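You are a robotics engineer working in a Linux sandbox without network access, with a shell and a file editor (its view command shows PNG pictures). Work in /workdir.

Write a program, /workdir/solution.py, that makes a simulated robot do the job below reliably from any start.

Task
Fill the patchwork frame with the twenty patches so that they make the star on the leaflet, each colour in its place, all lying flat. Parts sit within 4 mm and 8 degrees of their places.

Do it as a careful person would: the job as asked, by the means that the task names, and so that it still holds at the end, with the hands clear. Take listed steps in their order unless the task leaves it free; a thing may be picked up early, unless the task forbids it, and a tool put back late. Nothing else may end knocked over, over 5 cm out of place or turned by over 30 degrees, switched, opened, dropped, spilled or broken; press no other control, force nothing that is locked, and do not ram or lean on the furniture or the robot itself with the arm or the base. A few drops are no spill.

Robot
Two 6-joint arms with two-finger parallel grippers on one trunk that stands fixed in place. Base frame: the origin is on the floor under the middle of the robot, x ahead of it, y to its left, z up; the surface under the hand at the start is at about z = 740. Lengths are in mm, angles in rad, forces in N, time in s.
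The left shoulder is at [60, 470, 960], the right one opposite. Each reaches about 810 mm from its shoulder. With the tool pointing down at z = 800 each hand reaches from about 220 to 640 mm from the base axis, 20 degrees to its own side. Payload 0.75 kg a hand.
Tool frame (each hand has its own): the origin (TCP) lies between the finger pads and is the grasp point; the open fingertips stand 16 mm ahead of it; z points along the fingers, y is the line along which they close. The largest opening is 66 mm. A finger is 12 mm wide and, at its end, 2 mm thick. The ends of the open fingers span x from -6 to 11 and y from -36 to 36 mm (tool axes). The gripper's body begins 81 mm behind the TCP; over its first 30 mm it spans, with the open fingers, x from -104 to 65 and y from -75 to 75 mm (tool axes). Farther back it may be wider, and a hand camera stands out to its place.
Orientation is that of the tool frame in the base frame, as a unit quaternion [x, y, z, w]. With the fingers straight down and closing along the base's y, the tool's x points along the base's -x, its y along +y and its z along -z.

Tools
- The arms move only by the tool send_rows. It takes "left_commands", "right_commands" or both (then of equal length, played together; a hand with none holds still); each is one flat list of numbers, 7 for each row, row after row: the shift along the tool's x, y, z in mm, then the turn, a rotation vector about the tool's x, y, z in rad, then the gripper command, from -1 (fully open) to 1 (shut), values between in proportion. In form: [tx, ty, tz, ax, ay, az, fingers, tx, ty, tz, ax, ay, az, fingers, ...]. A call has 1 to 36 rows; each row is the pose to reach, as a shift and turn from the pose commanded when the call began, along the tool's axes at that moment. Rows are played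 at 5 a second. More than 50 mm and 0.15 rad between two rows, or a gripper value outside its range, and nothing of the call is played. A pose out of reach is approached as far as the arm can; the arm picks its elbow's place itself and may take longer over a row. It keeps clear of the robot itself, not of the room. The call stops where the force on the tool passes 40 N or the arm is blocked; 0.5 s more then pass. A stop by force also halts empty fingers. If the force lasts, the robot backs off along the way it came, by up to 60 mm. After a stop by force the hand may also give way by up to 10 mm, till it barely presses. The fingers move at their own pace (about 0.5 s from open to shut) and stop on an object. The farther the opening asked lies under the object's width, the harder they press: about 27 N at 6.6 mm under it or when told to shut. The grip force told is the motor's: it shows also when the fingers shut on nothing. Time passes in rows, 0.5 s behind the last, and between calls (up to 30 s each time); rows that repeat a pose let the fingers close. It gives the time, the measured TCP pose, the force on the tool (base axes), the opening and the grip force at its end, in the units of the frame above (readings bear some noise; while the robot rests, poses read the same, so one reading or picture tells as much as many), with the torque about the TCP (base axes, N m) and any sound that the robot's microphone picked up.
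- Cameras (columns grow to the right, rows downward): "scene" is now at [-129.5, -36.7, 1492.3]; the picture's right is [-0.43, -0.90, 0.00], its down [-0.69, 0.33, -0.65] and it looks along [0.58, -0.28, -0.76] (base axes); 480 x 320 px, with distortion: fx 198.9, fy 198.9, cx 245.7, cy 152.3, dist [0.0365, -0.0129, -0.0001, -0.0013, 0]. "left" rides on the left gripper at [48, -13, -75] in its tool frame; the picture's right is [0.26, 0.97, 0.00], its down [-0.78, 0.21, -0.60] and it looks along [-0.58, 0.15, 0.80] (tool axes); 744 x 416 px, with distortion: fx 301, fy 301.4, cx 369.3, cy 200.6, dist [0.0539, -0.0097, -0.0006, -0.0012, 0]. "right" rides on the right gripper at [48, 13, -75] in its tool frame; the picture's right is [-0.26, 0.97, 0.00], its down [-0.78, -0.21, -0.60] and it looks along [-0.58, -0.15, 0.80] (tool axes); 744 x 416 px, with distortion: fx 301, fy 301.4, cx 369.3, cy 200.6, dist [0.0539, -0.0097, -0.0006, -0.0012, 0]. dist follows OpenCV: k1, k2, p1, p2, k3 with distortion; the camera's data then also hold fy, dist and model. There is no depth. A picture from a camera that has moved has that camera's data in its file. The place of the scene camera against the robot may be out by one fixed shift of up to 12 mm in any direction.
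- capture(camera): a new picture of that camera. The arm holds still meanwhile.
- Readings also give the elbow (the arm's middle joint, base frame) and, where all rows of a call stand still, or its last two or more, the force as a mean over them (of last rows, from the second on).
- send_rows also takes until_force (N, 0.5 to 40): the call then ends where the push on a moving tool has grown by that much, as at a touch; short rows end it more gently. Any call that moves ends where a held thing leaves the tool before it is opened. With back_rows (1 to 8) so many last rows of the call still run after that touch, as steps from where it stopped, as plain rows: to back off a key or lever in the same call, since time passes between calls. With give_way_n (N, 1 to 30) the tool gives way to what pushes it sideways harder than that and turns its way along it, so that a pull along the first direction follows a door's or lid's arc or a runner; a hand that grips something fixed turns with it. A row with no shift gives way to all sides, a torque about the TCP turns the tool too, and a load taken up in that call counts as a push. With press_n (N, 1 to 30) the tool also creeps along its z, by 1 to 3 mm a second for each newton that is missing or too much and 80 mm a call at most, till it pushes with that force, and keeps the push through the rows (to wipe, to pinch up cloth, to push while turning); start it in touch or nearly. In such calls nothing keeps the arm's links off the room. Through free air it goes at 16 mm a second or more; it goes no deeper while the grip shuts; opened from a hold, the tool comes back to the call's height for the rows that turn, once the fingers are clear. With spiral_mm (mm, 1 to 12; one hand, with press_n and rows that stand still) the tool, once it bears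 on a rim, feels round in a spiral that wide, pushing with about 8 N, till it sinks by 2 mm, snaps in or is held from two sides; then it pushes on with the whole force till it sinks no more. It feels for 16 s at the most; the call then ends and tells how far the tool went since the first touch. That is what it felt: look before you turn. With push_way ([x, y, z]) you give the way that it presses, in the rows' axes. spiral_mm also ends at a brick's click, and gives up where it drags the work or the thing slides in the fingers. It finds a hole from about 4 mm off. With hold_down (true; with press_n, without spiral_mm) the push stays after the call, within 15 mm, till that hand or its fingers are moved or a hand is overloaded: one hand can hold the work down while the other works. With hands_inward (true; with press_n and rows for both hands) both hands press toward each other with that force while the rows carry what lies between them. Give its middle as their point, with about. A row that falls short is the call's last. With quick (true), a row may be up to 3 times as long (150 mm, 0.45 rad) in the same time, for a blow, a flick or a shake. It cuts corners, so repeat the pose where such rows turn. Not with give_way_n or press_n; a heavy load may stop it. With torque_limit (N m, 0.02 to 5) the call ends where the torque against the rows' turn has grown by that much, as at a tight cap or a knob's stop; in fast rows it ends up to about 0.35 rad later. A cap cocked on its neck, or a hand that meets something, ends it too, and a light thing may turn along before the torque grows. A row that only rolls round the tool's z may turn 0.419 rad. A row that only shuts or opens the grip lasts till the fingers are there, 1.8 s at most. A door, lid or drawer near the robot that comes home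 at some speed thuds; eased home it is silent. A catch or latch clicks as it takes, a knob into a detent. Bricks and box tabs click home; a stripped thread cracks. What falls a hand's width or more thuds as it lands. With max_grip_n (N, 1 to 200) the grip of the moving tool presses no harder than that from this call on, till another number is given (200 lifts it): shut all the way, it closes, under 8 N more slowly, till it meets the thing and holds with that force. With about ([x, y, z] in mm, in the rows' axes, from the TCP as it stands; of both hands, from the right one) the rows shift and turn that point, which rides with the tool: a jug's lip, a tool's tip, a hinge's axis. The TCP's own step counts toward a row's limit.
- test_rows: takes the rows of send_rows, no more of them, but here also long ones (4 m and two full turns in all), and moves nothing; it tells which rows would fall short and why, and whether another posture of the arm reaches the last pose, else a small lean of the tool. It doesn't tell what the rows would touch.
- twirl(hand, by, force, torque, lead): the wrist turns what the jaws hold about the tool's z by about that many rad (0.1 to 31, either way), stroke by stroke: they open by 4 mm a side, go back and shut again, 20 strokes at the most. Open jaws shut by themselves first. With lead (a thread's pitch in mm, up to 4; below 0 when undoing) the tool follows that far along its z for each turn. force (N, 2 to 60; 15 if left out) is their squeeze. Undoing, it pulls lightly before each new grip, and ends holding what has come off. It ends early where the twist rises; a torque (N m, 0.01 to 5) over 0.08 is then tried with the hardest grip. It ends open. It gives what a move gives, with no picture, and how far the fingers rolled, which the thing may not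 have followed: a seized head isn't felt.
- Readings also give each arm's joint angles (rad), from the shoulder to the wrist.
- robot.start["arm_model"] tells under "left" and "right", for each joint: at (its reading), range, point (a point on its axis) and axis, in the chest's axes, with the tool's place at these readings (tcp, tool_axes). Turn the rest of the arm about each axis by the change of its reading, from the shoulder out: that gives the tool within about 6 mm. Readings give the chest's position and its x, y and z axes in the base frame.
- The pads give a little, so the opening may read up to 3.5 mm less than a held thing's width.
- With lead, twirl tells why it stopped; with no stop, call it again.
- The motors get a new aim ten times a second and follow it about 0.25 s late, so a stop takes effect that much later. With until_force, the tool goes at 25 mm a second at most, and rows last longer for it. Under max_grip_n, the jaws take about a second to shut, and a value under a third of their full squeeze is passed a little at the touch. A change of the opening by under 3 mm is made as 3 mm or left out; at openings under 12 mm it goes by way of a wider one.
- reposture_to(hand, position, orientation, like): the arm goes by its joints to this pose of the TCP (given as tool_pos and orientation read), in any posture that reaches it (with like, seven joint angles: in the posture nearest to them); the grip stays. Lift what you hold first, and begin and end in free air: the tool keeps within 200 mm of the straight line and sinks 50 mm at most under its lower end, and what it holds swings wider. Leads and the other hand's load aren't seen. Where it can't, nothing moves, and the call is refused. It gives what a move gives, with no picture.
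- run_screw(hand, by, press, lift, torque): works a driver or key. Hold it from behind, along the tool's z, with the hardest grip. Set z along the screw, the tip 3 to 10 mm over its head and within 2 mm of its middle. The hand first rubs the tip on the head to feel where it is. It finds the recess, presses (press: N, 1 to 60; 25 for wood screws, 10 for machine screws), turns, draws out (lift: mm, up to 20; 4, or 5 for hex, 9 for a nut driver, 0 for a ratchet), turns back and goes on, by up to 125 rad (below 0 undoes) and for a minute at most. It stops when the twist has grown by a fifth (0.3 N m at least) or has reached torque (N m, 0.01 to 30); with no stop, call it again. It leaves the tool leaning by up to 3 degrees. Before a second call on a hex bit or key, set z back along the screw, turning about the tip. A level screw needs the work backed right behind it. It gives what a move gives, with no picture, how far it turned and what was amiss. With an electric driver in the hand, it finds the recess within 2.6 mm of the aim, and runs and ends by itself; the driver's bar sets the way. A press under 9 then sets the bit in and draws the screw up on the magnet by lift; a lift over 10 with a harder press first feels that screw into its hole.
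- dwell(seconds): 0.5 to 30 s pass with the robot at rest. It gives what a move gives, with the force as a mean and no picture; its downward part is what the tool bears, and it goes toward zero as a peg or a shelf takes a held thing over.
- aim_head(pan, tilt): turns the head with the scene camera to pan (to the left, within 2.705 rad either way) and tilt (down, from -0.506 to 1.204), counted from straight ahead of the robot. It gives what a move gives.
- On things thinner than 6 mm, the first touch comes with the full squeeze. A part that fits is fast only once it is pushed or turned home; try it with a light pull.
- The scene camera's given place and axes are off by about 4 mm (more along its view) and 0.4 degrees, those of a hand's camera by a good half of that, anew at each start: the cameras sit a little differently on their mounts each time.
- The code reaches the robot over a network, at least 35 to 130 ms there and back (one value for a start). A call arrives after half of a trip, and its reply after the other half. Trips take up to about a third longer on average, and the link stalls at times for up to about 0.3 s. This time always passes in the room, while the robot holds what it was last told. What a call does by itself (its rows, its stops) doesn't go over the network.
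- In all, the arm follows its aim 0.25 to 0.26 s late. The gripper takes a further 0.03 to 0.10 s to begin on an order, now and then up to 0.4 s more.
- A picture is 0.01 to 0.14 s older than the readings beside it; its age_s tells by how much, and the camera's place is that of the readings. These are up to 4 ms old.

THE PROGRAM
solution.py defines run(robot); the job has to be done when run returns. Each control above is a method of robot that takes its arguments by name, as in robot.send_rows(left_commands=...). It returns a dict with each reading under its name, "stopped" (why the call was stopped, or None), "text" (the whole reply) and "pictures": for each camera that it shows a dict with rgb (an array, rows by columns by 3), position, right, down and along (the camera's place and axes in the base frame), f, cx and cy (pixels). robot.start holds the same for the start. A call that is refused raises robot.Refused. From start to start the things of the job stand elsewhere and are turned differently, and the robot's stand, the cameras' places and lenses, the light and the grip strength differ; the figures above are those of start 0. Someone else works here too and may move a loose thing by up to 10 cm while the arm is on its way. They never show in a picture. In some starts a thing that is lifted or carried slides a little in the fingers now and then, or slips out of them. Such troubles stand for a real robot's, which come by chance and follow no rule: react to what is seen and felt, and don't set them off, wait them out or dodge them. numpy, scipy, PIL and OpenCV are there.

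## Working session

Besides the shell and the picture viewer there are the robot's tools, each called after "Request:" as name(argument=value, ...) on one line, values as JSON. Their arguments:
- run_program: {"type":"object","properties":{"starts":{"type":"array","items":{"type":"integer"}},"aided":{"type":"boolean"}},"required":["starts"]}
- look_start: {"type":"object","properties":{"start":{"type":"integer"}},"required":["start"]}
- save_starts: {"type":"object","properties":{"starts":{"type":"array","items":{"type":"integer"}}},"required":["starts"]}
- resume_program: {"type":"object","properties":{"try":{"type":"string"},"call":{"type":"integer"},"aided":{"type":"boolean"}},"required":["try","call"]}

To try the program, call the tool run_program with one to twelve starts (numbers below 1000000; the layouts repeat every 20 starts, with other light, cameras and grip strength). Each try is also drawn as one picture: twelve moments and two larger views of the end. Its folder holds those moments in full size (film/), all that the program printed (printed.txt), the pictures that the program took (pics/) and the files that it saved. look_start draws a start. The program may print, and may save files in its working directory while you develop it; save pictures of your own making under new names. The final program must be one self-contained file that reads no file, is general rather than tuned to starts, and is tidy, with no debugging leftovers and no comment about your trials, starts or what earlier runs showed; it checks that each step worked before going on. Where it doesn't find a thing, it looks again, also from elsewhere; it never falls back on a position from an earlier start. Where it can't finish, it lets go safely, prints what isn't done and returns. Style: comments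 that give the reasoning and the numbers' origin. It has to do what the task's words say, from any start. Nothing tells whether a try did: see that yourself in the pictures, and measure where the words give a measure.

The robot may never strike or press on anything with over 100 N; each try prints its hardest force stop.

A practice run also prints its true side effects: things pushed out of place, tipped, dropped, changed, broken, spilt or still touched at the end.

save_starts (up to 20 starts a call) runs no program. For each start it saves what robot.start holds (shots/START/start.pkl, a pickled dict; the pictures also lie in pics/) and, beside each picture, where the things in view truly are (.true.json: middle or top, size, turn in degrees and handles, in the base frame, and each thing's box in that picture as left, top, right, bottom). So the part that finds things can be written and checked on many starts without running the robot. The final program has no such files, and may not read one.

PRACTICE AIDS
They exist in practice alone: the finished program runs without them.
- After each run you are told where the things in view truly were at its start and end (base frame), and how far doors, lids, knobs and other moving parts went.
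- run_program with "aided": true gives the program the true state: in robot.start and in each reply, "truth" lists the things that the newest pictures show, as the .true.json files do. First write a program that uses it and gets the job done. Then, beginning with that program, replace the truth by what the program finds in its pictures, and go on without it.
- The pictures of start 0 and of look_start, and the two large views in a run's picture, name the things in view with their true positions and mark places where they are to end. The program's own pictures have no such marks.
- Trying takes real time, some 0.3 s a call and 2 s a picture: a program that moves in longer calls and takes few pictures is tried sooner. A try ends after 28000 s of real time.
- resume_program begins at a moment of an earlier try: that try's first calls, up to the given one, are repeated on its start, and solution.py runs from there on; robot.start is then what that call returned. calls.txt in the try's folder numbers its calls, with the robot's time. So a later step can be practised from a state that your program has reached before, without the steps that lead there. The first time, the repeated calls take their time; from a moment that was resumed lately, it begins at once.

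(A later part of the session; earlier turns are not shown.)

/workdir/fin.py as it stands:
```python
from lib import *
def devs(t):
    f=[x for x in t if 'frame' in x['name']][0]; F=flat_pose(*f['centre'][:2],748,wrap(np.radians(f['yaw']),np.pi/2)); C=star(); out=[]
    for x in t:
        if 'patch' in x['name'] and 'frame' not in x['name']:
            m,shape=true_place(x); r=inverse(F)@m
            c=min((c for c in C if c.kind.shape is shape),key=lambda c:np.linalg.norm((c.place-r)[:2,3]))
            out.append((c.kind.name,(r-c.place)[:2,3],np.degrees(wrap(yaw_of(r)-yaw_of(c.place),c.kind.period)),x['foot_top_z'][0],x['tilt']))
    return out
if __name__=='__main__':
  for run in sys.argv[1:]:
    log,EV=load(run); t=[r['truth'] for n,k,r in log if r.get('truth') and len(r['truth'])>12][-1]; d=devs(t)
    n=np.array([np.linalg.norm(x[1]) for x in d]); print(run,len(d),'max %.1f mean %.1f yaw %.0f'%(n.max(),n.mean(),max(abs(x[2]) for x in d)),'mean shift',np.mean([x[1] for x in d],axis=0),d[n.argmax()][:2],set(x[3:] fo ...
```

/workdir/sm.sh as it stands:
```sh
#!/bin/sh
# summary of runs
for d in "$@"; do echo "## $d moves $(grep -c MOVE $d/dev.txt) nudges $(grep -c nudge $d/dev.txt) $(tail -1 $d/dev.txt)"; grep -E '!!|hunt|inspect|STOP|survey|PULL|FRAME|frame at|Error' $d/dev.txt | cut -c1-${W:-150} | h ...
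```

```bash
cd /workdir; ls; ls runs | tail -30; wc -l src/*.py
```

```text
__pycache__
an1.py
an2.py
an3.py
an4.py
an5.py
an6.py
an7.py
an8.py
ba1.py
base.py
body.pkl
cal_017_start0.pkl
cal_017_start14.pkl
cal_017_start17.pkl
cal_017_start18.pkl
cal_017_start19.pkl
cal_017_start2.pkl
cal_017_start3.pkl
cal_017_start4.pkl
cal_017_start5.pkl
cal_017_start6.pkl
creamD.pkl
e1.py
e2.py
e3.py
e4.py
e5.py
e6.py
e7.py
ed.py
faces.pkl
fin.py
fit0.py
fm0.py
fm1.py
fm2.py
fm3.py
fr1.py
g1.pkl
g1.py
g2.py
g3.py
insp.pkl
kin.py
ld.py
lib.py
mk.sh
pics
plot.py
probe_body.py
q1.py
q2.py
q3.py
q4.py
rows.pkl
runs
sh.py
sheet.py
shots
sm.sh
sol_017.py
solution.py
src
src_017
start0
t1.py
t10.py
t11.py
t12.py
t13.py
t14.py
t15.py
t16.py
t17.py
t18.py
t19.py
t2.py
t20.py
t21.py
t22.py
t23.py
t24.py
t25.py
t26.py
t27.py
t28.py
t3.py
t30.py
t31.py
t32.py
t33.py
t34.py
t35.py
t36.py
t37.py
t38.py
t39.py
t4.py
t40.py
t41.py
t42.py
t43.py
t44.py
t5.pkl
t5.py
t6.py
t7.py
t8.py
t9.py
tile.py
top0.py
v
vis.py
015_start14
015_start15
015_start16
015_start5
015_start7
015_start8
015_start9
016_start14
017_start0
017_start14
017_start17
017_start18
017_start19
017_start2
017_start3
017_start4
017_start5
017_start6
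018_start25
018_start34
018_start40
018_start41
018_start42
018_start43
018_start44
018_start46
018_start47
018_start48
018_start49
018_start57
   395 src/a_arm.py
   405 src/b_vision.py
   217 src/c_patch.py
   171 src/d_hand.py
    75 src/dev.py
   137 src/e_plan.py
   571 src/f_job.py
  1971 total
```

```bash
cd /workdir; export OMP_NUM_THREADS=1 OPENBLAS_NUM_THREADS=1; W=170 N=8 ./sm.sh runs/018_* 2>&1 | head -120; python3 fin.py runs/018_* 2>&1 | tail -30
```

```text
## runs/018_start25 moves 24 nudges 117  513  1022 END pics 132 real 683 cpu 72
  79   204 survey [425.4 -56.4 747.5   0.2] [4, 4, 4, 4, 2, 2] [-27.  -11.9   2.3  57.4 -16.1  15.2] [  3.6  -5.   -8.4 -40.7 -52.8  -5.7]
 222   486 hunt True
 222   486 !! confirm Setback('a cream patch is not where it was')
 512  1016 inspect True 0.8/0 1.5/0 1.2/1 2.0/1 1.2/0 0.1/0 1.8/0 0.5/1 1.5/0 0.4/0 1.2/0 2.1/0 1.1/0 0.5/0 1.0/0 1.3/0 1.3/0 2.3/0 1.2/0 1.1/0
## runs/018_start34 moves 26 nudges 136  549  1064 END pics 146 real 704 cpu 83
  76   193 survey [ 447.  -196.9  747.6    6.1] [4, 4, 4, 4, 2, 2] [ -2.3   0.9   0.6   5.4 -11.4   8.1] [ 13.  -14.4   1.2 -39.1   1.4  30.5]
 529  1021 inspect False 0.4/0 0.8/0 1.0/1 1.9/1 1.0/0 1.2/0 1.5/0 2.5/0 1.6/1 2.0/0 1.9/0 2.2/0 2.8/1 1.5/1 2.3/1 1.2/0 1.4/0 2.3/1 3.6/0 0.2/2
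 548  1059 inspect True 0.4/0 0.9/0 0.8/2 1.8/0 1.0/0 1.4/0 1.6/0 2.9/0 1.7/0 2.3/0 1.3/0 1.7/0 2.4/0 1.6/0 1.4/0 0.4/0 0.5/0 1.3/0 1.6/0 0.4/1
## runs/018_start40 moves 28 nudges 152  612  1251 END pics 151 real 796 cpu 90
  78   193 survey [ 533.4 -151.7  747.1    2.1] [4, 4, 4, 4, 2, 2] [-5.9  2.4 -1.4 14.  -0.  17.4] [ 25.8 -11.8  -1.1 -86.8   6.3  15.5]
 611  1247 inspect True 0.9/0 1.1/1 1.2/0 2.0/1 0.1/0 0.7/0 1.0/0 1.1/1 0.6/1 1.5/0 1.1/1 1.6/1 1.8/1 2.4/0 1.4/0 0.9/1 0.9/0 1.1/0 2.4/1 1.6/0
## runs/018_start41 moves 21 nudges 117  474   949 END pics 121 real 632 cpu 66
  81   216 survey [336.9 -77.9 748.    1.6] [4, 4, 4, 4, 2, 2] [  5.9   8.6  -8.4 -51.1  36.   -3.9] [ -8.9  -4.2   3.8   3.1 -21.3 -50.3]
 225   486 hunt True
 225   486 !! confirm Setback('a cream patch is not where it was')
 473   944 inspect True 0.9/0 0.8/1 1.5/1 1.8/0 1.5/0 0.4/0 0.9/0 1.6/0 2.0/1 0.6/0 0.3/0 1.6/0 0.9/0 0.8/1 0.8/0 1.0/0 0.3/0 1.9/0 0.5/2 1.6/0
## runs/018_start42 moves 28 nudges 146  574  1104 END pics 147 real 725 cpu 84
  79   218 survey [ 404.1 -154.1  747.6   -0.7] [4, 4, 4, 4, 2, 2] [ 10.2   4.1  -1.9 -47.5  27.2  19.5] [  3.6   6.    3.7 -36.   -5.5 -15.6]
  84   234 hunt True
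  84   234 !! confirm Setback('a green patch is not where it was')
 573  1098 inspect True 1.2/0 1.0/0 2.0/2 1.2/0 2.2/0 1.5/0 2.3/0 2.2/1 1.0/1 1.9/1 1.9/0 0.1/0 0.9/2 0.9/0 1.5/0 0.9/0 2.0/0 1.6/1 2.1/0 1.0/0
## runs/018_start43 moves 23 nudges 129  526  1118 END pics 130 real 695 cpu 74
  78   203 survey [504.6 -29.2 747.6  14.2] [4, 4, 4, 4, 2, 2] [ -2.4  -2.1  -1.2  38.1 -37.6   0.9] [-4.6  3.4 -3.5 47.3  9.3 14.4]
 379   812 hunt True
 379   812 !! confirm Setback('a blue patch is not where it was')
 525  1111 inspect True 1.4/0 1.5/0 2.0/0 0.7/0 2.4/0 1.2/0 2.0/0 1.4/0 1.8/1 1.9/0 0.9/0 1.0/0 2.2/0 1.6/1 1.0/1 1.1/0 0.8/0 1.0/1 0.3/1 0.8/1
## runs/018_start44 moves 28 nudges 133  595  1223 END pics 153 real 780 cpu 91
  79   208 survey [ 493.1 -143.2  747.4    2.1] [4, 4, 4, 4, 2, 2] [  7.    0.7  10.9 -38.8  -6.9  -1.9] [ 12.  -13.6  10.2 -50.5 -14.9 -28.8]
 575  1180 inspect False 1.5/0 0.9/0 1.3/1 1.4/0 0.8/0 0.8/0 0.8/0 1.8/0 2.1/0 1.7/0 1.6/0 0.5/0 1.5/2 1.1/1 1.7/1 0.7/0 1.5/0 2.4/1 3.1/1 1.3/1
 594  1216 inspect True 1.6/0 0.7/1 1.5/1 1.3/1 1.2/0 1.4/0 1.3/0 2.2/0 2.6/0 2.0/0 1.0/0 0.6/0 1.5/1 1.6/0 1.5/0 1.1/0 0.9/0 1.8/0 0.7/1 1.4/1
## runs/018_start46 moves 53 nudges 189  853  1599 END pics 226 real 1028 cpu 162
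  78   232 survey [ 486.9 -138.   747.5   -0.8] [4, 4, 4, 4, 2, 2] [ -6.2   4.1   2.4   5.1 -16.2   9.2] [-17.3 -12.7   4.2  43.6 -48.   42.1]
 102   290 hunt True
 102   290 !! confirm Setback('a green patch is not where it was')
 852  1594 inspect True 1.6/0 1.9/1 2.4/0 1.0/0 1.6/1 0.6/0 0.9/0 1.2/1 1.0/0 2.3/0 1.2/0 0.5/1 0.8/1 1.4/1 2.2/0 0.6/0 2.6/0 1.1/1 1.3/1 1.6/0
## runs/018_start47 moves 24 nudges 150  578  1162 END pics 151 real 737 cpu 82
 115   309 survey [ 541.3 -253.1  748.2    6.1] [4, 4, 4, 4, 2, 2] [-18.5   4.3   6.9  29.   35.5 -36.1] [ -6.3 -18.3   6.1   6.8  -2.8  30.3]
 508  1037 !! watch_held Setback('the patch has slipped in the fingers')
 577  1158 inspect True 1.0/0 0.8/0 1.6/0 1.7/0 1.0/0 0.7/1 0.6/0 1.6/0 1.0/2 2.1/2 1.4/0 1.2/1 1.8/0 1.9/1 1.6/0 0.5/1 1.1/0 1.2/2 1.4/0 0.5/0
## runs/018_start48 moves 23 nudges 121  499   998 END pics 130 real 668 cpu 71
  87   230 survey [354.9 -88.  747.9  -0.9] [4, 4, 4, 4, 2, 2] [ 13.6   5.7  -6.6  -0.9 -32.9 -26.9] [ 28.9  -8.5   4.1 -57.   25.  -42.1]
 498   993 inspect True 0.9/0 0.9/0 0.8/0 1.4/0 0.7/0 1.0/0 1.0/0 0.9/1 1.0/1 0.3/0 0.9/0 0.4/0 0.2/1 0.7/2 1.0/0 1.1/0 0.8/0 1.7/1 1.9/0 1.3/0
## runs/018_start49 moves 23 nudges 121  500  1008 END pics 128 real 653 cpu 71
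  78   208 survey [414.2 -37.  747.7   4.5] [4, 4, 4, 4, 2, 2] [-16.3   0.2  -2.3  56.6  30.2 -43.1] [ 13.6  -6.8   6.2 -44.1  27.2   4.6]
 216   469 hunt True
 216   469 !! confirm Setback('a cream patch is not where it was')
 499  1002 inspect True 0.8/1 0.6/0 0.8/0 0.4/0 1.7/0 1.6/0 1.5/0 1.8/0 1.4/1 2.7/1 1.0/0 0.9/0 1.9/0 1.8/1 1.9/0 0.6/0 1.0/0 1.2/1 1.2/1 0.9/0
## runs/018_start57 moves 37 nudges 179  710  1362 END pics 177 real 841 cpu 87
  79   194 survey [510.7 -86.6 747.6  -3.7] [4, 4, 4, 4, 2, 2] [-7.7 -6.3 -8.  14.8 38.1 -0.8] [ -4.8 -16.2   4.6   1.8   4.  -55. ]
 238   514 !! put_down Setback('something is in the way of a patch')
 477   984 STOPPED stopped in row 19 (right hand): the held thing left the tool; the commanded pose is now the measured one
 477   984 !! drive Stopped('stopped in row 19 (right hand): the held thing left the tool; the commanded pose is now the measured one')
 482   994 hunt True
 709  1357 inspect True 0.8/0 0.9/0 2.1/0 1.6/1 1.6/0 0.4/1 1.3/0 0.3/1 0.9/0 1.4/0 0.9/0 1.4/0 1.3/1 0.6/1 0.4/0 0.7/1 1.1/0 2.0/0 2.0/0 2.0/1
runs/018_start25 15 max 2.3 mean 1.2 yaw 1 mean shift [-0.27 -0.18] ('cream', array([-2.06, -0.95])) {(748.0, 0)}
runs/018_start34 15 max 2.5 mean 1.5 yaw 2 mean shift [-0.22  0.25] ('blue', array([-1.69, -1.8 ])) {(748.0, 0)}
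runs/018_start40 15 max 2.5 mean 1.4 yaw 1 mean shift [-0.35 -0.66] ('pink', array([-1.17, -2.24])) {(748.0, 0)}
runs/018_start41 15 max 2.6 mean 1.8 yaw 2 mean shift [ 1.33 -0.17] ('blue', array([ 1.91, -1.82])) {(748.0, 0)}
runs/018_start42 15 max 3.2 mean 1.2 yaw 1 mean shift [0.14 0.12] ('cream', array([3.  , 0.97])) {(748.0, 0)}
runs/018_start43 15 max 1.8 mean 1.3 yaw 1 mean shift [-0.26 -0.2 ] ('blue', array([ 1.84, -0.08])) {(748.0, 0)}
runs/018_start44 15 max 2.9 mean 1.6 yaw 1 mean shift [-0.59  0.24] ('blue', array([-1.84,  2.26])) {(748.0, 0)}
runs/018_start46 15 max 2.8 mean 1.8 yaw 1 mean shift [0.34 0.86] ('blue', array([1.98, 2.02])) {(748.0, 0)}
runs/018_start47 15 max 2.7 mean 1.4 yaw 2 mean shift [-0.72 -0.28] ('red', array([-2.74, -0.08])) {(748.0, 0)}
runs/018_start48 15 max 3.1 mean 1.4 yaw 1 mean shift [ 0.04 -0.81] ('pink', array([-1.  , -2.91])) {(748.0, 0)}
runs/018_start49 15 max 2.2 mean 1.4 yaw 2 mean shift [0.02 0.34] ('red', array([-1.55,  1.56])) {(748.0, 0)}
runs/018_start57 15 max 2.9 mean 1.6 yaw 2 mean shift [0.61 0.09] ('blue', array([2.57, 1.37])) {(748.0, 0)}
```

```bash
cd /workdir; cat src/f_job.py | sed -n 1,330p
```

```text
# ----------------------------------------------------------------------------
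# The job
# ----------------------------------------------------------------------------

# The knob is 13 mm wide: this leaves 5 mm on each side, and 4 mm to the next knobs in the star.
OPENING = 23.0
# The task allows 4 mm and 8 degrees; the pictures may be out by 0.7 mm and 2 degrees.
SEATED_WITHIN = (2.9, np.radians(5.5))
# How far a thing may be from where it is expected: x, y, z (mm) and the turns about them (rad).
ROUGHLY = np.array([8, 8, 8, 0.04, 0.04, 0.15])
LYING = np.array([5, 5, 1.0, 0.01, 0.01, 0.12])
SEATED = np.array([1.5, 1.5, 0.5, 0.005, 0.005, 0.04])
GRIPPED = np.array([3, 3, 1.0, 0.015, 0.015, 0.1])
FRAME_UNSEEN = np.array([20, 20, 20, 0.08, 0.08, 0.08])
FRAME_KNOWN = np.array([2, 2, 0.7, 0.003, 0.003, 0.012])


def lies_in(patch, place):
    """Is the patch so near a place in the frame that it can be slid there?"""
    return patch.distance(place) < 7 and abs(wrap(yaw_of(patch.place) - yaw_of(place))) < 0.25


class Setback(Exception):
    """A step did not work out; the job goes on from what is seen then."""


class FrameMoved(Setback):
    """The frame is not where it was."""


class Impossible(Exception):
    """The job cannot be finished."""


class Job:
    def __init__(self, robot):
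        self.robot = robot
        self.hands = [Hand(robot, side) for side in ("right", "left")]
        self.hand = self.hands[0]
        self.cells, self.patches = star(), []
        self.frame = self.table = None
        self.floor = FLOOR_Z
        self.held = self.in_hand = self.picked_from = None
        self.failed_yaws = {kind: [] for kind in KINDS}

    def use(self, hand):
        """Only one arm is over the table at a time."""
        if hand is not self.hand:
            self.hand.park()
        self.hand, hand.parked = hand, False

    def view_from(self, hand, stand):
        self.use(hand)
        hand.travel(stand, opening=FULL_OPENING)
        return hand.look()

    # -- Getting to know the table and the arms --------------------------------

    def overview(self):
        """The scene camera's picture and the frame in it, with both arms out of the way."""
        for hand in self.hands:
            hand.park()
        for pan in (None, -0.2, -0.7, 0.3):
            if pan is not None:
                self.robot.aim_head(pan=pan, tilt=0.9)
            picture = Picture(self.robot.capture(camera="scene")["pictures"]["scene"])
            ahead = np.array([450.0, -100.0])     # the middle of what the two arms reach
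            picture.balance(picture.table_white(ahead, 400))
            frame, score = search_frame(picture, ahead, 350)
            if score > 0.2:
                return picture, frame
        raise Impossible("the frame is not in sight")

    def take_table(self, picture, frame):
        self.table = Table(picture, frame)
        for hand in self.hands:
            hand.table = self.table

    def locate_frame(self, picture):
        """Search the picture for the frame, keeping to the same side as its far one. It may
        have been moved by 100 mm."""
        place, score = search_frame(picture, self.frame[:2, 3], 130)
        place = flat_pose(*place[:3, 3], yaw_of(self.frame) + wrap(yaw_of(place) - yaw_of(self.frame), np.pi / 2))
        solids = [(solid, place @ inverse(self.frame) @ at) for solid, at in solids_of(self.in_frame())]
        fit = fit_frame(picture, place, FRAME_UNSEEN, (24, 14, 8, 4, 3), solids)
        if solids:
            # Patches hide most of the lines that tell its tilt, but by then that is known.
            fit = fit_frame(picture, levelled(fit.place, self.floor), FRAME_KNOWN, (8, 5, 3), solids)
        level_sure = np.diag(fit.covariance)[3:].max() < 0.015 ** 2
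        return fit if score > 0.3 and fit.share > 0.5 and fit.hits > (50 if solids else 80) and level_sure else None

    def detect(self, picture, kinds=KINDS, around=None, radius=240):
        """(kind, fit) for the patches that show clearly and lie about flat."""
        found = []
        for kind in kinds:
            for place in search_patches(picture, kind, (picture.place if around is None else around)[:2, 3], radius):
                fit = fit_patch(picture, kind, place, ROUGHLY, (8, 5, 3), self.solids_near(place, beyond=15))
                if is_sure(kind, fit) and self.table.room(fit.place[:3, 3]) > -40:
                    found.append((kind, fit))
        return found

    def table_points(self, around, radius):
        """Points of the table to be looked at, one every 25 mm."""
        points = ground_grid((230, 740), (-650, 450), 25, TRAY_Z + THICK).reshape(-1, 3)
        return points[(np.linalg.norm(points[:, :2] - around[:2, 3], axis=1) < radius) & (self.table.room(points) > -20)]

    def survey(self):
        """The hands are up to 25 mm and 6 degrees from where they are read, almost wholly through
        constant offsets in the joints. Looking at the frame and the patches from many postures
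        gives those offsets and the places of all the things at once."""
        scene, rough = self.overview()
        self.take_table(scene, rough)
        of_patches = []
        for _ in range(3):
            self.frame, of_frame = rough, []
            for hand in self.hands:
                for stand in hand.calibration_views(rough, 8):
                    picture = self.view_from(hand, stand)
                    fit = self.locate_frame(picture)
                    of_frame += [Sighting(hand, picture, fit)] if fit else []
                    of_patches += [Sighting(hand, picture, fit, kind) for kind, fit in self.detect(picture)]
            # The views only count if the frame has stayed where it was.
            scene, rough = self.overview()
            if len(of_frame) >= 4 and np.abs(difference(self.frame, rough) * [1, 1, 1, 0, 0, 100]).max() < 8:
                break
        else:
            raise Impossible("the hand cameras don't get a steady view of the frame")
        points = self.table_points(rough, 600)
        points = points[self.table.tray_depth(points) > -60] if len(self.table.trays) == 2 else points
        for hand in self.hands:
            for stand in hand.covering_views(points[(points[:, 1] - rough[1, 3]) * hand.shoulder[1] > 0], 300, 9):
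                picture = self.view_from(hand, stand)
                of_patches += [Sighting(hand, picture, fit, kind) for kind, fit in self.detect(picture)]
        calibrate(self.hands, [of_frame], [FLOOR_Z])
        for _ in range(2):
            groups = group_sightings(of_patches)
            frame, *places = calibrate(self.hands, [of_frame] + groups, [FLOOR_Z] + [TRAY_Z] * len(groups))
        self.frame, self.floor = frame, frame[2, 3]
        for hand in self.hands:
            hand.calibrated = True
        # The scene camera may be out by a fixed shift, which the frame gives away.
        scene.place[:2, 3] += (self.frame - rough)[:2, 3]
        self.take_table(scene, self.frame)
        for group, place in sorted(zip(groups, places), key=lambda entry: -len(entry[0])):
            kind = group[0].kind
            if sum(patch.kind is kind for patch in self.patches) < sum(cell.kind is kind for cell in self.cells):
                self.note(kind, place)
            else:
                self.table.keep_off(place)

    # -- Keeping track of things -----------------------------------------------

    def frame_distance(self, place):
        """How far a place is from the frame's middle, along the frame's sides."""
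        return np.abs((inverse(self.frame) @ place)[:2, 3]).max()

    def in_frame(self):
        return [patch for patch in self.patches if self.frame_distance(patch.place) < INNER and patch is not self.held]

    def resting(self, place):
        """The pose of a patch that lies flat there."""
        return levelled(place, self.frame[2, 3] if self.frame_distance(place) < INNER else self.table.level(place[:3, 3]))

    def solids_near(self, place, beyond):
        near = [patch for patch in self.patches if beyond < patch.distance(place) < 75]
        return solids_of(near) + (rim_solids(self.frame) if self.frame_distance(place) < 130 else [])

    def note(self, kind, place):
        """Enter a patch that was seen, in place of any that was thought to lie there."""
        self.patches = [patch for patch in self.patches if patch.distance(place) > 15]
        self.patches.append(Patch(kind, self.resting(place)))
        self.table.make_room(place)

    def refit(self, picture, patch, sigma):
        prior = patch.place if patch is self.held else self.resting(patch.place)
        solids = [entry for entry in self.solids_near(prior, beyond=-1) if entry[1] is not patch.place]
        fit = track_patch(picture, patch.kind, prior, sigma, solids)
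        sure = is_sure(patch.kind, fit, patch is self.held)
        if sure:
            patch.place = fit.place
        return sure

    def confirm(self, picture, patch):
        """Measure a patch that lies under the hand; forget it if it isn't there."""
        if self.refit(picture, patch, LYING):
            return
        last = patch.place
        for _, fit in self.detect(picture, [patch.kind], last, 20):
            patch.place = fit.place
            if deviation(patch.kind, fit.place, last)[1] < 0.2 and self.refit(picture, patch, LYING):
                return
        self.lose(patch)
        raise Setback(f"a {patch.kind.name} patch is not where it was")

    def lose(self, patch):
        self.patches.remove(patch)
        self.hunt(patch.kind, patch.place, (50, 140))

    def hunt(self, kind, around, radii):
        """Look for a patch that is missing, in widening circles, till one turns up."""
        known = sum(patch.kind is kind for patch in self.patches)
        for radius in radii:
            points = self.table_points(around, radius)
            for hand in sorted(self.hands, key=lambda hand: np.linalg.norm(hand.shoulder - around[:3, 3])):
                for stand in hand.covering_views(points, 230 + radius / 3, 2 + radius // 40):
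                    picture = self.view_from(hand, stand)
                    for _, fit in self.detect(picture, [kind]):
                        if all(patch.distance(fit.place) > 15 or patch.kind is not kind for patch in self.patches):
                            self.note(kind, fit.place)
                    if sum(patch.kind is kind for patch in self.patches) > known:
                        return True
        return False

    def move_frame(self, place):
        for patch in self.in_frame():
            patch.place = place @ inverse(self.frame) @ patch.place
        self.frame = place

    def watch_frame(self, picture, around=None):
        """Follow the frame, and the patches in it near a place. Where they hide too much
        of it, they show in its stead that it hasn't moved."""
        solids = solids_of(self.in_frame() + ([self.held] if self.held else []))
        fit = fit_frame(picture, levelled(self.frame, self.floor), FRAME_KNOWN, (8, 5, 3), solids)
        seen = fit.share > 0.4 and fit.hits > 25
        if seen:
            self.move_frame(fit.place)
        near = [patch for patch in self.in_frame() if around is not None and patch.distance(around) < 62]
        if sum(self.refit(picture, patch, SEATED) for patch in near) < 2 and not seen:
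            raise FrameMoved()

    def find_frame_again(self):
        for count in (3, 8):
            for hand in self.hands:
                for stand in hand.calibration_views(self.frame, count):
                    fit = self.locate_frame(self.view_from(hand, stand))
                    if fit:
                        return self.move_frame(levelled(fit.place, self.floor))
        raise Impossible("the frame has moved out of the hand cameras' sight")

    # -- Deciding what to do next ------------------------------------------------

    def way_in(self, cell, patches):
        """Where to lower a patch beside those that lie in the frame, and how much play it has there."""
        to_frame = inverse(self.frame)
        others = [patch.kind.corners(to_frame @ patch.place) for patch in patches
                  if patch.distance(self.frame @ cell.place) < 75]
        return widest_way_in(cell.kind.corners(cell.packed), others)

    def seated(self):
        """The patch in each filled cell. One that crowds an empty cell is to be laid again."""
        seated = {}
        for cell, patch in itertools.product(self.cells, self.patches):
            if patch.kind is cell.kind and np.less(deviation(cell.kind, patch.place, self.frame @ cell.place), SEATED_WITHIN).all():
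                seated[cell] = patch
        for cell in set(self.cells) - set(seated):
            if self.way_in(cell, seated.values())[1] < 0.8:
                beside = [other for other in seated if np.linalg.norm((other.place - cell.place)[:2, 3]) < 46]
                del seated[max(beside, key=lambda other: np.dot(
                    deviation(other.kind, seated[other].place, self.frame @ other.packed), (1, 25)))]
        return seated

    def best_move(self, patch, cells):
        """The cheapest way to one of the cells, straight or by a put-down for a new grip."""
        others = [other for other in self.patches if other is not patch]
        ends = [(self.frame @ cell.packed @ pose(rz(turn)), cell) for cell in cells
                if cell.kind is patch.kind and (self.way_in(cell, others)[1] > 0 or patch.distance(self.frame @ cell.place) < 6)
                for turn in np.arange(0, 6.2, patch.kind.period)]
        ends = [end for end in ends if lies_in(patch, end[0])] or ends
        finish, moves, failed = np.zeros((1, len(self.hands), *GRIPS.shape[:2])), [], self.failed_yaws[patch.kind]
        if ends:
            places, cells = zip(*ends)
            finish = grip_costs(self.hands, places)
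            moves.append(cheapest_move(self.hands, patch, places, cells, finish, failed))
        if not moves or moves[0].cost > REGRIP_COST + 1:
            spots, free = free_spots(self.table, self.frame, others, patch.kind)
            if free.any():
                through = spot_costs(self.hands, spots, free, finish.min(axis=0))
                # Of spots that are equally good, a near one is better.
                through += np.linalg.norm((spots[free] - patch.place)[:, :2, 3], axis=1)[:, None, None, None] / 1000
                moves.append(cheapest_move(self.hands, patch, spots[free], [None] * free.sum(), through, failed))
        return min(moves, key=lambda move: move.cost)

    def next_move(self):
        """What lies astray in the frame comes first, then the leaflet's steps in their order."""
        seated = self.seated()
        empty = [cell for cell in self.cells if cell not in seated]
        if not empty:
            return None
        loose = [patch for patch in self.patches if patch not in seated.values()]
        due = [patch for patch in loose if self.frame_distance(patch.place) < OUTER + 10]
        if not due:
            step = next(step for step in STEPS if any(cell.kind in step for cell in empty))
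            kinds = [kind for kind in step if any(cell.kind is kind for cell in empty)]
            due = [patch for patch in loose if patch.kind in kinds]
            if not due:
                if not self.hunt(kinds[0], self.frame, (200, 650)):
                    raise Impossible(f"a {kinds[0].name} patch is nowhere to be seen")
                return self.next_move()
        move = min((self.best_move(patch, empty) for patch in due), key=lambda move: move.cost)
        if not np.isfinite(move.cost):
            raise Impossible(f"a {move.patch.kind.name} patch or its cell is out of reach")
        return move

    # -- Handling ---------------------------------------------------------------

    def take(self, patch, grip):
        """Grip the knob. The arm may arrive 6 mm off, so it first lines up just above the knob."""
        hand = self.hand
        hand.travel(levelled(patch.place, CARRY_Z) @ grip, opening=OPENING)
        self.confirm(hand.look(), patch)
        place = levelled(patch.place, patch.place[2, 3])
        above = raised(place @ grip, TALL - FACE + 3)
        hand.travel(above, stride=12)
        hand.settle(above, GRIP_POINT, across=1.8, height=3.0)
        hand.settle(place @ grip, GRIP_POINT, across=1.2, height=1.0)
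        hand.fingers(0)
        if not self.has_knob():
            raise Setback("the fingers missed the knob")
        # Shutting draws the knob to the middle between the fingers.
        self.held, self.in_hand, self.picked_from = patch, inverse(hand.tool) @ place, place
        self.in_hand[1, 3] = 0

    def rise(self, height):
        """Straight up, till a patch in the fingers would be at this height."""
        tool = self.hand.tool
        self.hand.travel(raised(tool, height - (tool @ self.in_hand)[2, 3]), stride=12)

    def has_knob(self):
        """The 13 mm knob reads as about 11 between the soft pads."""
        return self.hand.opening == 0 and 8 < self.hand.width < 15
```

```bash
cd /workdir; cat src/f_job.py | sed -n 330,600p; cat src/dev.py
```

```text
        return self.hand.opening == 0 and 8 < self.hand.width < 15

    def watch_held(self, picture):
        """Measure how the patch sits in the fingers. Its tilt shows too faintly to be taken over."""
        tool = self.hand.tool
        self.held.place = expected = tool @ self.in_hand
        if not self.has_knob() or not self.refit(picture, self.held, GRIPPED):
            raise Setback("the patch has slipped in the fingers")
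        change = difference(expected, self.held.place) * [1, 1, 1, 0, 0, 1]
        self.in_hand = moved_by(self.in_hand, change)

    def tool_for(self, place):
        return place @ inverse(self.in_hand)

    def held_miss(self, place):
        """Where the held patch is against a place, by the readings."""
        return (self.hand.tool @ self.in_hand - place)[:3, 3]

    def in_cell(self, place, shift=(0, 0), height=0.0):
        """A pose in the frame's coordinates, shifted and raised, in the base frame."""
        return levelled(self.frame, self.frame[2, 3]) @ pose(position=(*shift, height)) @ place

    def watch_cell(self, goal):
        """The frame, the neighbours and the held patch, all in one picture."""
        picture = self.hand.look()
        self.held.place = self.hand.tool @ self.in_hand
        self.watch_frame(picture, self.in_cell(goal))
        self.watch_held(picture)

    def insert(self, cell, turn):
        """Lower the patch where it has most play: the arm comes to rest up to 1 mm off, and the
        gaps of the finished star are no wider than that."""
        hand, goal = self.hand, cell.packed @ pose(rz(turn))
        others = [patch for patch in self.patches if patch is not self.held]
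        hand.travel(self.tool_for(self.in_cell(goal, self.way_in(cell, others)[0], CARRY_Z - FLOOR_Z)))
        for _ in range(4):
            hand.travel(self.tool_for(self.in_cell(goal, self.way_in(cell, others)[0], TALL + 1)), stride=10)
            self.watch_cell(goal)
            shift, play = self.way_in(cell, others)
            if play < 0:
                raise Setback("a cell has become too narrow")
            hand.settle(self.tool_for(self.in_cell(goal, shift, FACE + 6)), self.in_hand[:3, 3],
                        across=np.clip(play / 3, 0.6, 1.2), height=3.0)
            # On the rim it would stand 7 mm high, on a neighbour 12.
            if self.lower_to(self.in_cell(goal, shift, 2.5), within=3.3):
                return
        raise Setback("a patch doesn't go into its cell")

    def lower_to(self, place, within):
        """Does the held patch get down to a place? Friction may cut a go short."""
        for _ in range(3):
            self.hand.nudge(self.tool_for(place), self.in_hand[:3, 3])
            if self.held_miss(place)[2] < within:
                return True
        return False

    def put_down(self, place):
        try:
            self.hand.travel(self.tool_for(levelled(place, CARRY_Z)))
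            self.watch_held(self.hand.look())
            self.hand.travel(self.tool_for(raised(place, 2)), stride=12)
            if not self.lower_to(place, within=3):
                raise Setback("something is in the way of a patch")
        except (Setback, Stopped):
            self.table.keep_off(place)
            raise
        self.let_go()

    def let_go(self):
        """Open, rise, and see where the patch has come to lie."""
        hand, patch = self.hand, self.held
        patch.place = self.resting(hand.tool @ self.in_hand)
        hand.fingers(OPENING)
        self.held = None
        self.rise(CARRY_Z)
        picture = hand.look()
        if self.frame_distance(patch.place) < INNER:
            self.watch_frame(picture, patch.place)
        self.confirm(picture, patch)

    def carry_out(self, move):
        hand, patch, cell = move.hand, move.patch, move.cell
        self.use(hand)
        self.failed_yaws[patch.kind].append(yaw_and_lean(move.grip[:3, :3])[0])
        self.take(patch, move.grip)
        if not cell:
            self.rise(CARRY_Z)
            self.watch_held(hand.look())
            self.put_down(move.place)
        else:
            turn = yaw_of(inverse(self.frame @ cell.packed) @ move.place)
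            last = len(self.in_frame()) == len(self.cells) - 1
            goal = (cell.place if last else cell.packed) @ pose(rz(turn))
            if lies_in(patch, move.place):
                self.watch_cell(goal)
            else:
                self.rise(CARRY_Z)
                self.watch_held(hand.look())
                self.insert(cell, turn)
            # It slides to its place just clear of the floor.
            hand.settle(self.tool_for(self.in_cell(goal, height=1.0)), self.in_hand[:3, 3], across=0.7, height=1.5)
            self.let_go()
        self.failed_yaws[patch.kind].clear()

    def spot_for_held(self):
        """The nearest free spot that the hand reaches with the grip it has."""
        hand, patch = self.hand, self.held
        spots, free = free_spots(self.table, self.frame, [other for other in self.patches if other is not patch], patch.kind)
        tools = self.tool_for(spots[free])
        position, axes = tools[:, :3, 3], tools[:, :3, :3]
        spots = spots[free][hand.within_reach(position, axes, slack=2) & (hand.room(position, axes) > 15)]
        return min(spots, key=lambda spot: patch.distance(spot) + 30 * abs(wrap(yaw_of(spot) - yaw_of(patch.place))),
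                   default=self.picked_from)

    def recover(self):
        """After a setback: rise, and put down what is still held or look for what has been lost."""
        hand, patch = self.hand, self.held
        hand.fingers(hand.opening)
        if patch:
            patch.place = hand.tool @ self.in_hand
        if not self.has_knob():
            self.held = None
            hand.fingers(max(OPENING, hand.opening))
        hand.travel(raised(hand.tool, max(0, CARRY_Z + 25 - hand.tool[2, 3])), stride=15)
        if self.held:
            self.put_down(self.spot_for_held())
        elif patch:
            self.lose(patch)

    def inspect(self):
        """Measure all the patches in the frame afresh, against the rim in the same picture and
        as the mean of the views that show them. True if the star is complete."""
        measured = {patch: [] for patch in self.in_frame()}
        unseen = list(measured)
        for hand in self.hands + self.hands:
            if unseen:
                for stand in hand.covering_views(np.array([patch.place[:3, 3] for patch in unseen]), 230, 4):
                    picture = self.view_from(hand, stand)
                    self.watch_frame(picture)
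                    for patch, middles in measured.items():
                        near = np.linalg.norm((patch.place - picture.place)[:3, 3]) < 240
                        if near and self.refit(picture, patch, 2 * SEATED):
                            middles.append(carry(inverse(self.frame), patch.place[:3, 3]))
                            patch.place[:3, 3] = carry(self.frame, np.mean(middles, axis=0))
            unseen = [patch for patch in unseen if not measured[patch]]
        for patch in unseen:
            self.lose(patch)
        return not unseen and len(self.seated()) == len(self.cells)

    # -- Bringing the frame within reach ------------------------------------------

    def reaches_cells(self, frame):
        """Is there a grip for every cell? A square may be laid at any quarter turn, which only renames its grips."""
        costs = grip_costs(self.hands, [frame @ cell.packed for cell in self.cells])
        return np.isfinite(costs).any(axis=(1, 2, 3)).all()

    def pull_frame(self):
        """Where the frame stands beyond the arms' reach, draw it nearer by its rim, no farther than need be."""
        shifts = sorted(ground_grid((-120, 1), (-60, 61), 10, 0).reshape(-1, 3), key=np.linalg.norm)
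        outline = ground_grid((-OUTER, OUTER + 1), (-OUTER, OUTER + 1), OUTER / 4, 0).reshape(-1, 3)
        loose = [patch for patch in self.patches if patch not in self.in_frame()]
        for shift in shifts:
            goal = pose(position=shift) @ self.frame
            swept = np.vstack([carry(self.frame, outline) + share * shift for share in (0.5, 1)])
            clear = self.table.tray_depth(swept).max() < -3 and all(
                np.abs(carry(inverse(goal), patch.place[:3, 3])[:2]).max() > OUTER + 25 for patch in loose)
            # The soft arm lets the frame lag by up to 10 mm.
            if clear and self.reaches_cells(pose(position=(10, 0, 0)) @ goal):
                break
        else:
            raise Impossible("the frame is out of reach and has no room to come nearer")
        # The fingers close across the rim, with their tips 2 mm over the floor.
        rims = [self.frame @ pose(rz(turn)) @ flat_pose((INNER + OUTER) / 2, 0, 0.8 - FACE, 0)
                for turn in np.arange(4) * np.pi / 2]
        rims = [rim for rim in rims if all(patch.distance(rim) > 55 for patch in self.patches)]
        costs = grip_costs(self.hands, rims) + grip_costs(self.hands, pose(position=shift) @ rims) if rims else np.inf
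        costs = np.where(np.abs(np.cos(YAWS)) < 0.01, costs, np.inf)
        if not np.isfinite(costs).any():
            raise Impossible("the frame is out of reach and its rim cannot be gripped")
        rim, hand, lean, yaw = np.unravel_index(costs.argmin(), costs.shape)
        grip, hand = inverse(self.frame) @ rims[rim] @ GRIPS[lean, yaw], self.hands[hand]
        self.use(hand)
        hand.travel(raised(self.frame @ grip, 45), opening=2 * OPENING)
        self.watch_frame(hand.look())
        target = levelled(self.frame, self.frame[2, 3]) @ grip
        hand.travel(raised(target, 1), stride=12)
        hand.settle(target, GRIP_POINT, across=1.5, height=1.0)
        hand.fingers(0)
        hand.travel(pose(position=shift) @ hand.tool, stride=6)
        hand.fingers(2 * OPENING)
        hand.travel(raised(hand.tool, 45), stride=12)
        self.find_frame_again()

    # -- The whole job --------------------------------------------------------------

    def do(self):
        self.survey()
        trouble = None
        # Twenty patches, a new grip for half of them, and twice as many tries again to spare.
        for _ in range(100):
            try:
                if trouble:
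                    self.recover()
                    if isinstance(trouble, FrameMoved):
                        self.find_frame_again()
                    trouble = None
                if not self.reaches_cells(self.frame):
                    self.pull_frame()
                elif move := self.next_move():
                    self.carry_out(move)
                elif self.inspect():
                    return
            except (Setback, Stopped) as setback:
                trouble = trouble if isinstance(trouble, FrameMoved) else setback
        raise Impossible("too many tries have failed")

    def stand_down(self):
        """Leave nothing in the fingers and the arms clear of the table."""
        for _ in range(3):
            try:
                if self.held or self.hand.tool[2, 3] < CARRY_Z:
                    self.recover()
                for hand in self.hands:
                    hand.park()
                return
            except (Setback, Stopped):
                pass

    def missing(self):
        seated = self.seated() if self.patches else {}
        names = [cell.kind.name for cell in self.cells if cell not in seated]
        return ", ".join(f"{names.count(kind.name)} {kind.name}" for kind in KINDS if kind.name in names)


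def run(robot):
    job = Job(robot)
    try:
        job.do()
        print("The star is complete.")
    except (Impossible, Stopped) as reason:
        print(f"Not done: {reason}. Patches not in place: {job.missing() or 'unknown'}.")
    job.stand_down()


import pickle, time, builtins, traceback
_f=open('dev.txt','w',buffering=1)
np.set_printoptions(precision=1,suppress=True,linewidth=220)
class Spy:
    """development only: records every call"""
    def __init__(s,robot): s._r=robot; s.start=robot.start; s.Refused=robot.Refused; s.log=[('start',{},robot.start)]; s.t=0; s.pics=0; s.truth=None
    def __getattr__(s,n):
        f=getattr(s._r,n)
        def g(**kw):
            r=f(**kw); k=dict(r); s.t=r.get('time',s.t)
            if r.get('truth'): s.truth=r['truth']
            if k.get('pictures'):
                s.pics+=1; k['pictures']={c:{**p,'rgb':s.pics} for c,p in k['pictures'].items()}
            s.log.append((n,kw,k))
            if r.get('stopped'): say('STOPPED',r['stopped'])
            return r
        return g
SPY=[None]; EV=[]
def say(*a): builtins.print('%4d %5.0f'%(len(SPY[0].log)-1,SPY[0].t),*a,file=_f)
def xyzw(m): return np.r_[m[:3,3],np.degrees(yaw_of(m))]
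def snap(job): return dict(frame=job.frame,patches=[(p.kind.name,p.place.copy()) for p in job.patches],held=job.patches.index(job.held) if job.held in job.patches else None,in_hand=job.in_hand,cal={h.side:(h.offset,h.mount,np.median(h.whites,axis=0),h.stand) for h in job.hands},table=job.table.__dict__ if job.table and not EV else None)
def hook(cls,name,before=None,after=None):
    f=getattr(cls,name)
    def g(s,*a,**k):
        st=before(s,*a,**k) if before else None
        try: r=f(s,*a,**k)
        except (Setback,Stopped,Impossible) as e:
            if not getattr(e,'told',0): e.told=1; say('!!',name,repr(e))
            raise
        if after: after(s,r,st,*a,**k)
        return r
    setattr(cls,name,g)
_fp=track_patch; _ff=fit_frame; LAST={}
def track_patch(picture,kind,prior,sigma,solids):
    f=_fp(picture,kind,prior,sigma,solids); LAST['p']=(f,prior); return f
def fit_frame(picture,prior,sigma,reaches,solids=()):
    f=_ff(picture,prior,sigma,reaches,solids); LAST['f']=(f,prior); return f
def fs(k):
    f,prior=LAST[k]; return '%.2f/%d d%s'%(f.share,f.hits,difference(prior,f.place)*[1,1,1,57.3,57.3,57.3])
def _survey(j,r,st):
    say('survey',xyzw(j.frame),[sum(p.kind is k for p in j.patches) for k in KINDS],*[h.offset*1e3 for h in j.hands]); EV.append((len(SPY[0].log)-1,snap(j)))
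def _move(j,m):
    y,l=yaw_and_lean(m.grip[:3,:3]); say('== MOVE',m.hand.side,m.patch.kind.name,xyzw(m.patch.place),'->','cell %d'%j.cells.index(m.cell) if m.cell else 'spot',xyzw(m.place),'grip %.0f lean %.0f cost %.1f'%(np.degrees(y),np.degrees(l),m.cost))
def _refit(j,r,st,pic,patch,sigma):
    if (not r and LAST['p'][0].hits>=20) or not (sigma is SEATED): say('   refit',patch.kind.name,'held' if patch is j.held else 'nb' if sigma is SEATED else '',r,fs('p'))
def _letgo(j,r,patch):
    c=min((c for c in j.cells if c.kind is patch.kind),key=lambda c:patch.distance(j.frame@c.place))
    if patch.distance(j.frame@c.place)<20:
        d=inverse(j.frame)@patch.place; say('   LAID off packed',(d-c.packed)[:3,3],'%.1f deg'%np.degrees(wrap(yaw_of(d)-yaw_of(c.place),patch.kind.period)))
hook(Job,'survey',after=_survey); hook(Job,'carry_out',before=_move); hook(Job,'refit',after=_refit)
hook(Job,'let_go',before=lambda j:j.held,after=_letgo)
hook(Job,'watch_frame',after=lambda j,r,st,*a:say('   frame',fs('f')))
hook(Job,'take',after=lambda j,r,st,*a:say('   picked width',j.hand.width,j.in_hand[:3,3]))
hook(Job,'recover',before=lambda j:say('RECOVER width',j.hand.width)); hook(Job,'hunt',before=lambda j,k,a,r:say('HUNT',k.name,a[:2,3],r),after=lambda j,r,st,*a:say('hunt',r))
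hook(Job,'inspect',before=lambda j:say('INSPECT'),after=lambda j,r,st:say('inspect',r,*['%.1f/%.0f'%(d[0],np.degrees(d[1])) for d in [min(deviation(c.kind,p.place,j.frame@c.place) for p in j.patches if p.kind is c.kind) for c in j.cells]]))
hook(Job,'find_frame_again',before=lambda j:say('FRAME AGAIN',fs('f')),after=lambda j,r,st:say('frame at',xyzw(j.frame)))
hook(Job,'pull_frame',before=lambda j:say('PULL',xyzw(j.frame)))
for _n in ('put_down','confirm','watch_held','insert','next_move'): hook(Job,_n)
JOB=[None]
hook(Job,'do',before=lambda j:JOB.__setitem__(0,j))
hook(Hand,'look',after=lambda h,r,st:EV.append((len(SPY[0].log)-1,snap(JOB[0]))) if EV else None)
def _nudge(h,r,st,target,point,**k):
    say('      nudge',st,'->',(carry(h.tool,point)-carry(target,point)),'%.1f'%np.degrees(log_rot(h.tool[:3,:3]@target[:3,:3].T)[2]),*k.values())
hook(Arm,'nudge',before=lambda h,target,point,**k:carry(h.tool,point)-carry(target,point),after=_nudge)
DR=[]
hook(Arm,'drive',before=lambda h,path,opening=None:(h.q.copy(),np.r_[h.friction,h.weight],h.commanded.copy()),after=lambda h,r,st,path,opening=None:DR.append((len(SPY[0].log)-1,h.side,*st,np.array(path),h.q.copy())))
_run=run
def run(robot):
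    SPY[0]=robot=Spy(robot); t0=time.time(); c0=time.process_time()
    try: _run(robot)
    except Exception: say(traceback.format_exc()); raise
    finally:
        say('END pics %d real %.0f cpu %.0f'%(robot.pics,time.time()-t0,time.process_time()-c0)); pickle.dump((robot.log,EV),open('log2.pkl','wb')); pickle.dump(DR,open('drives.pkl','wb'))
```

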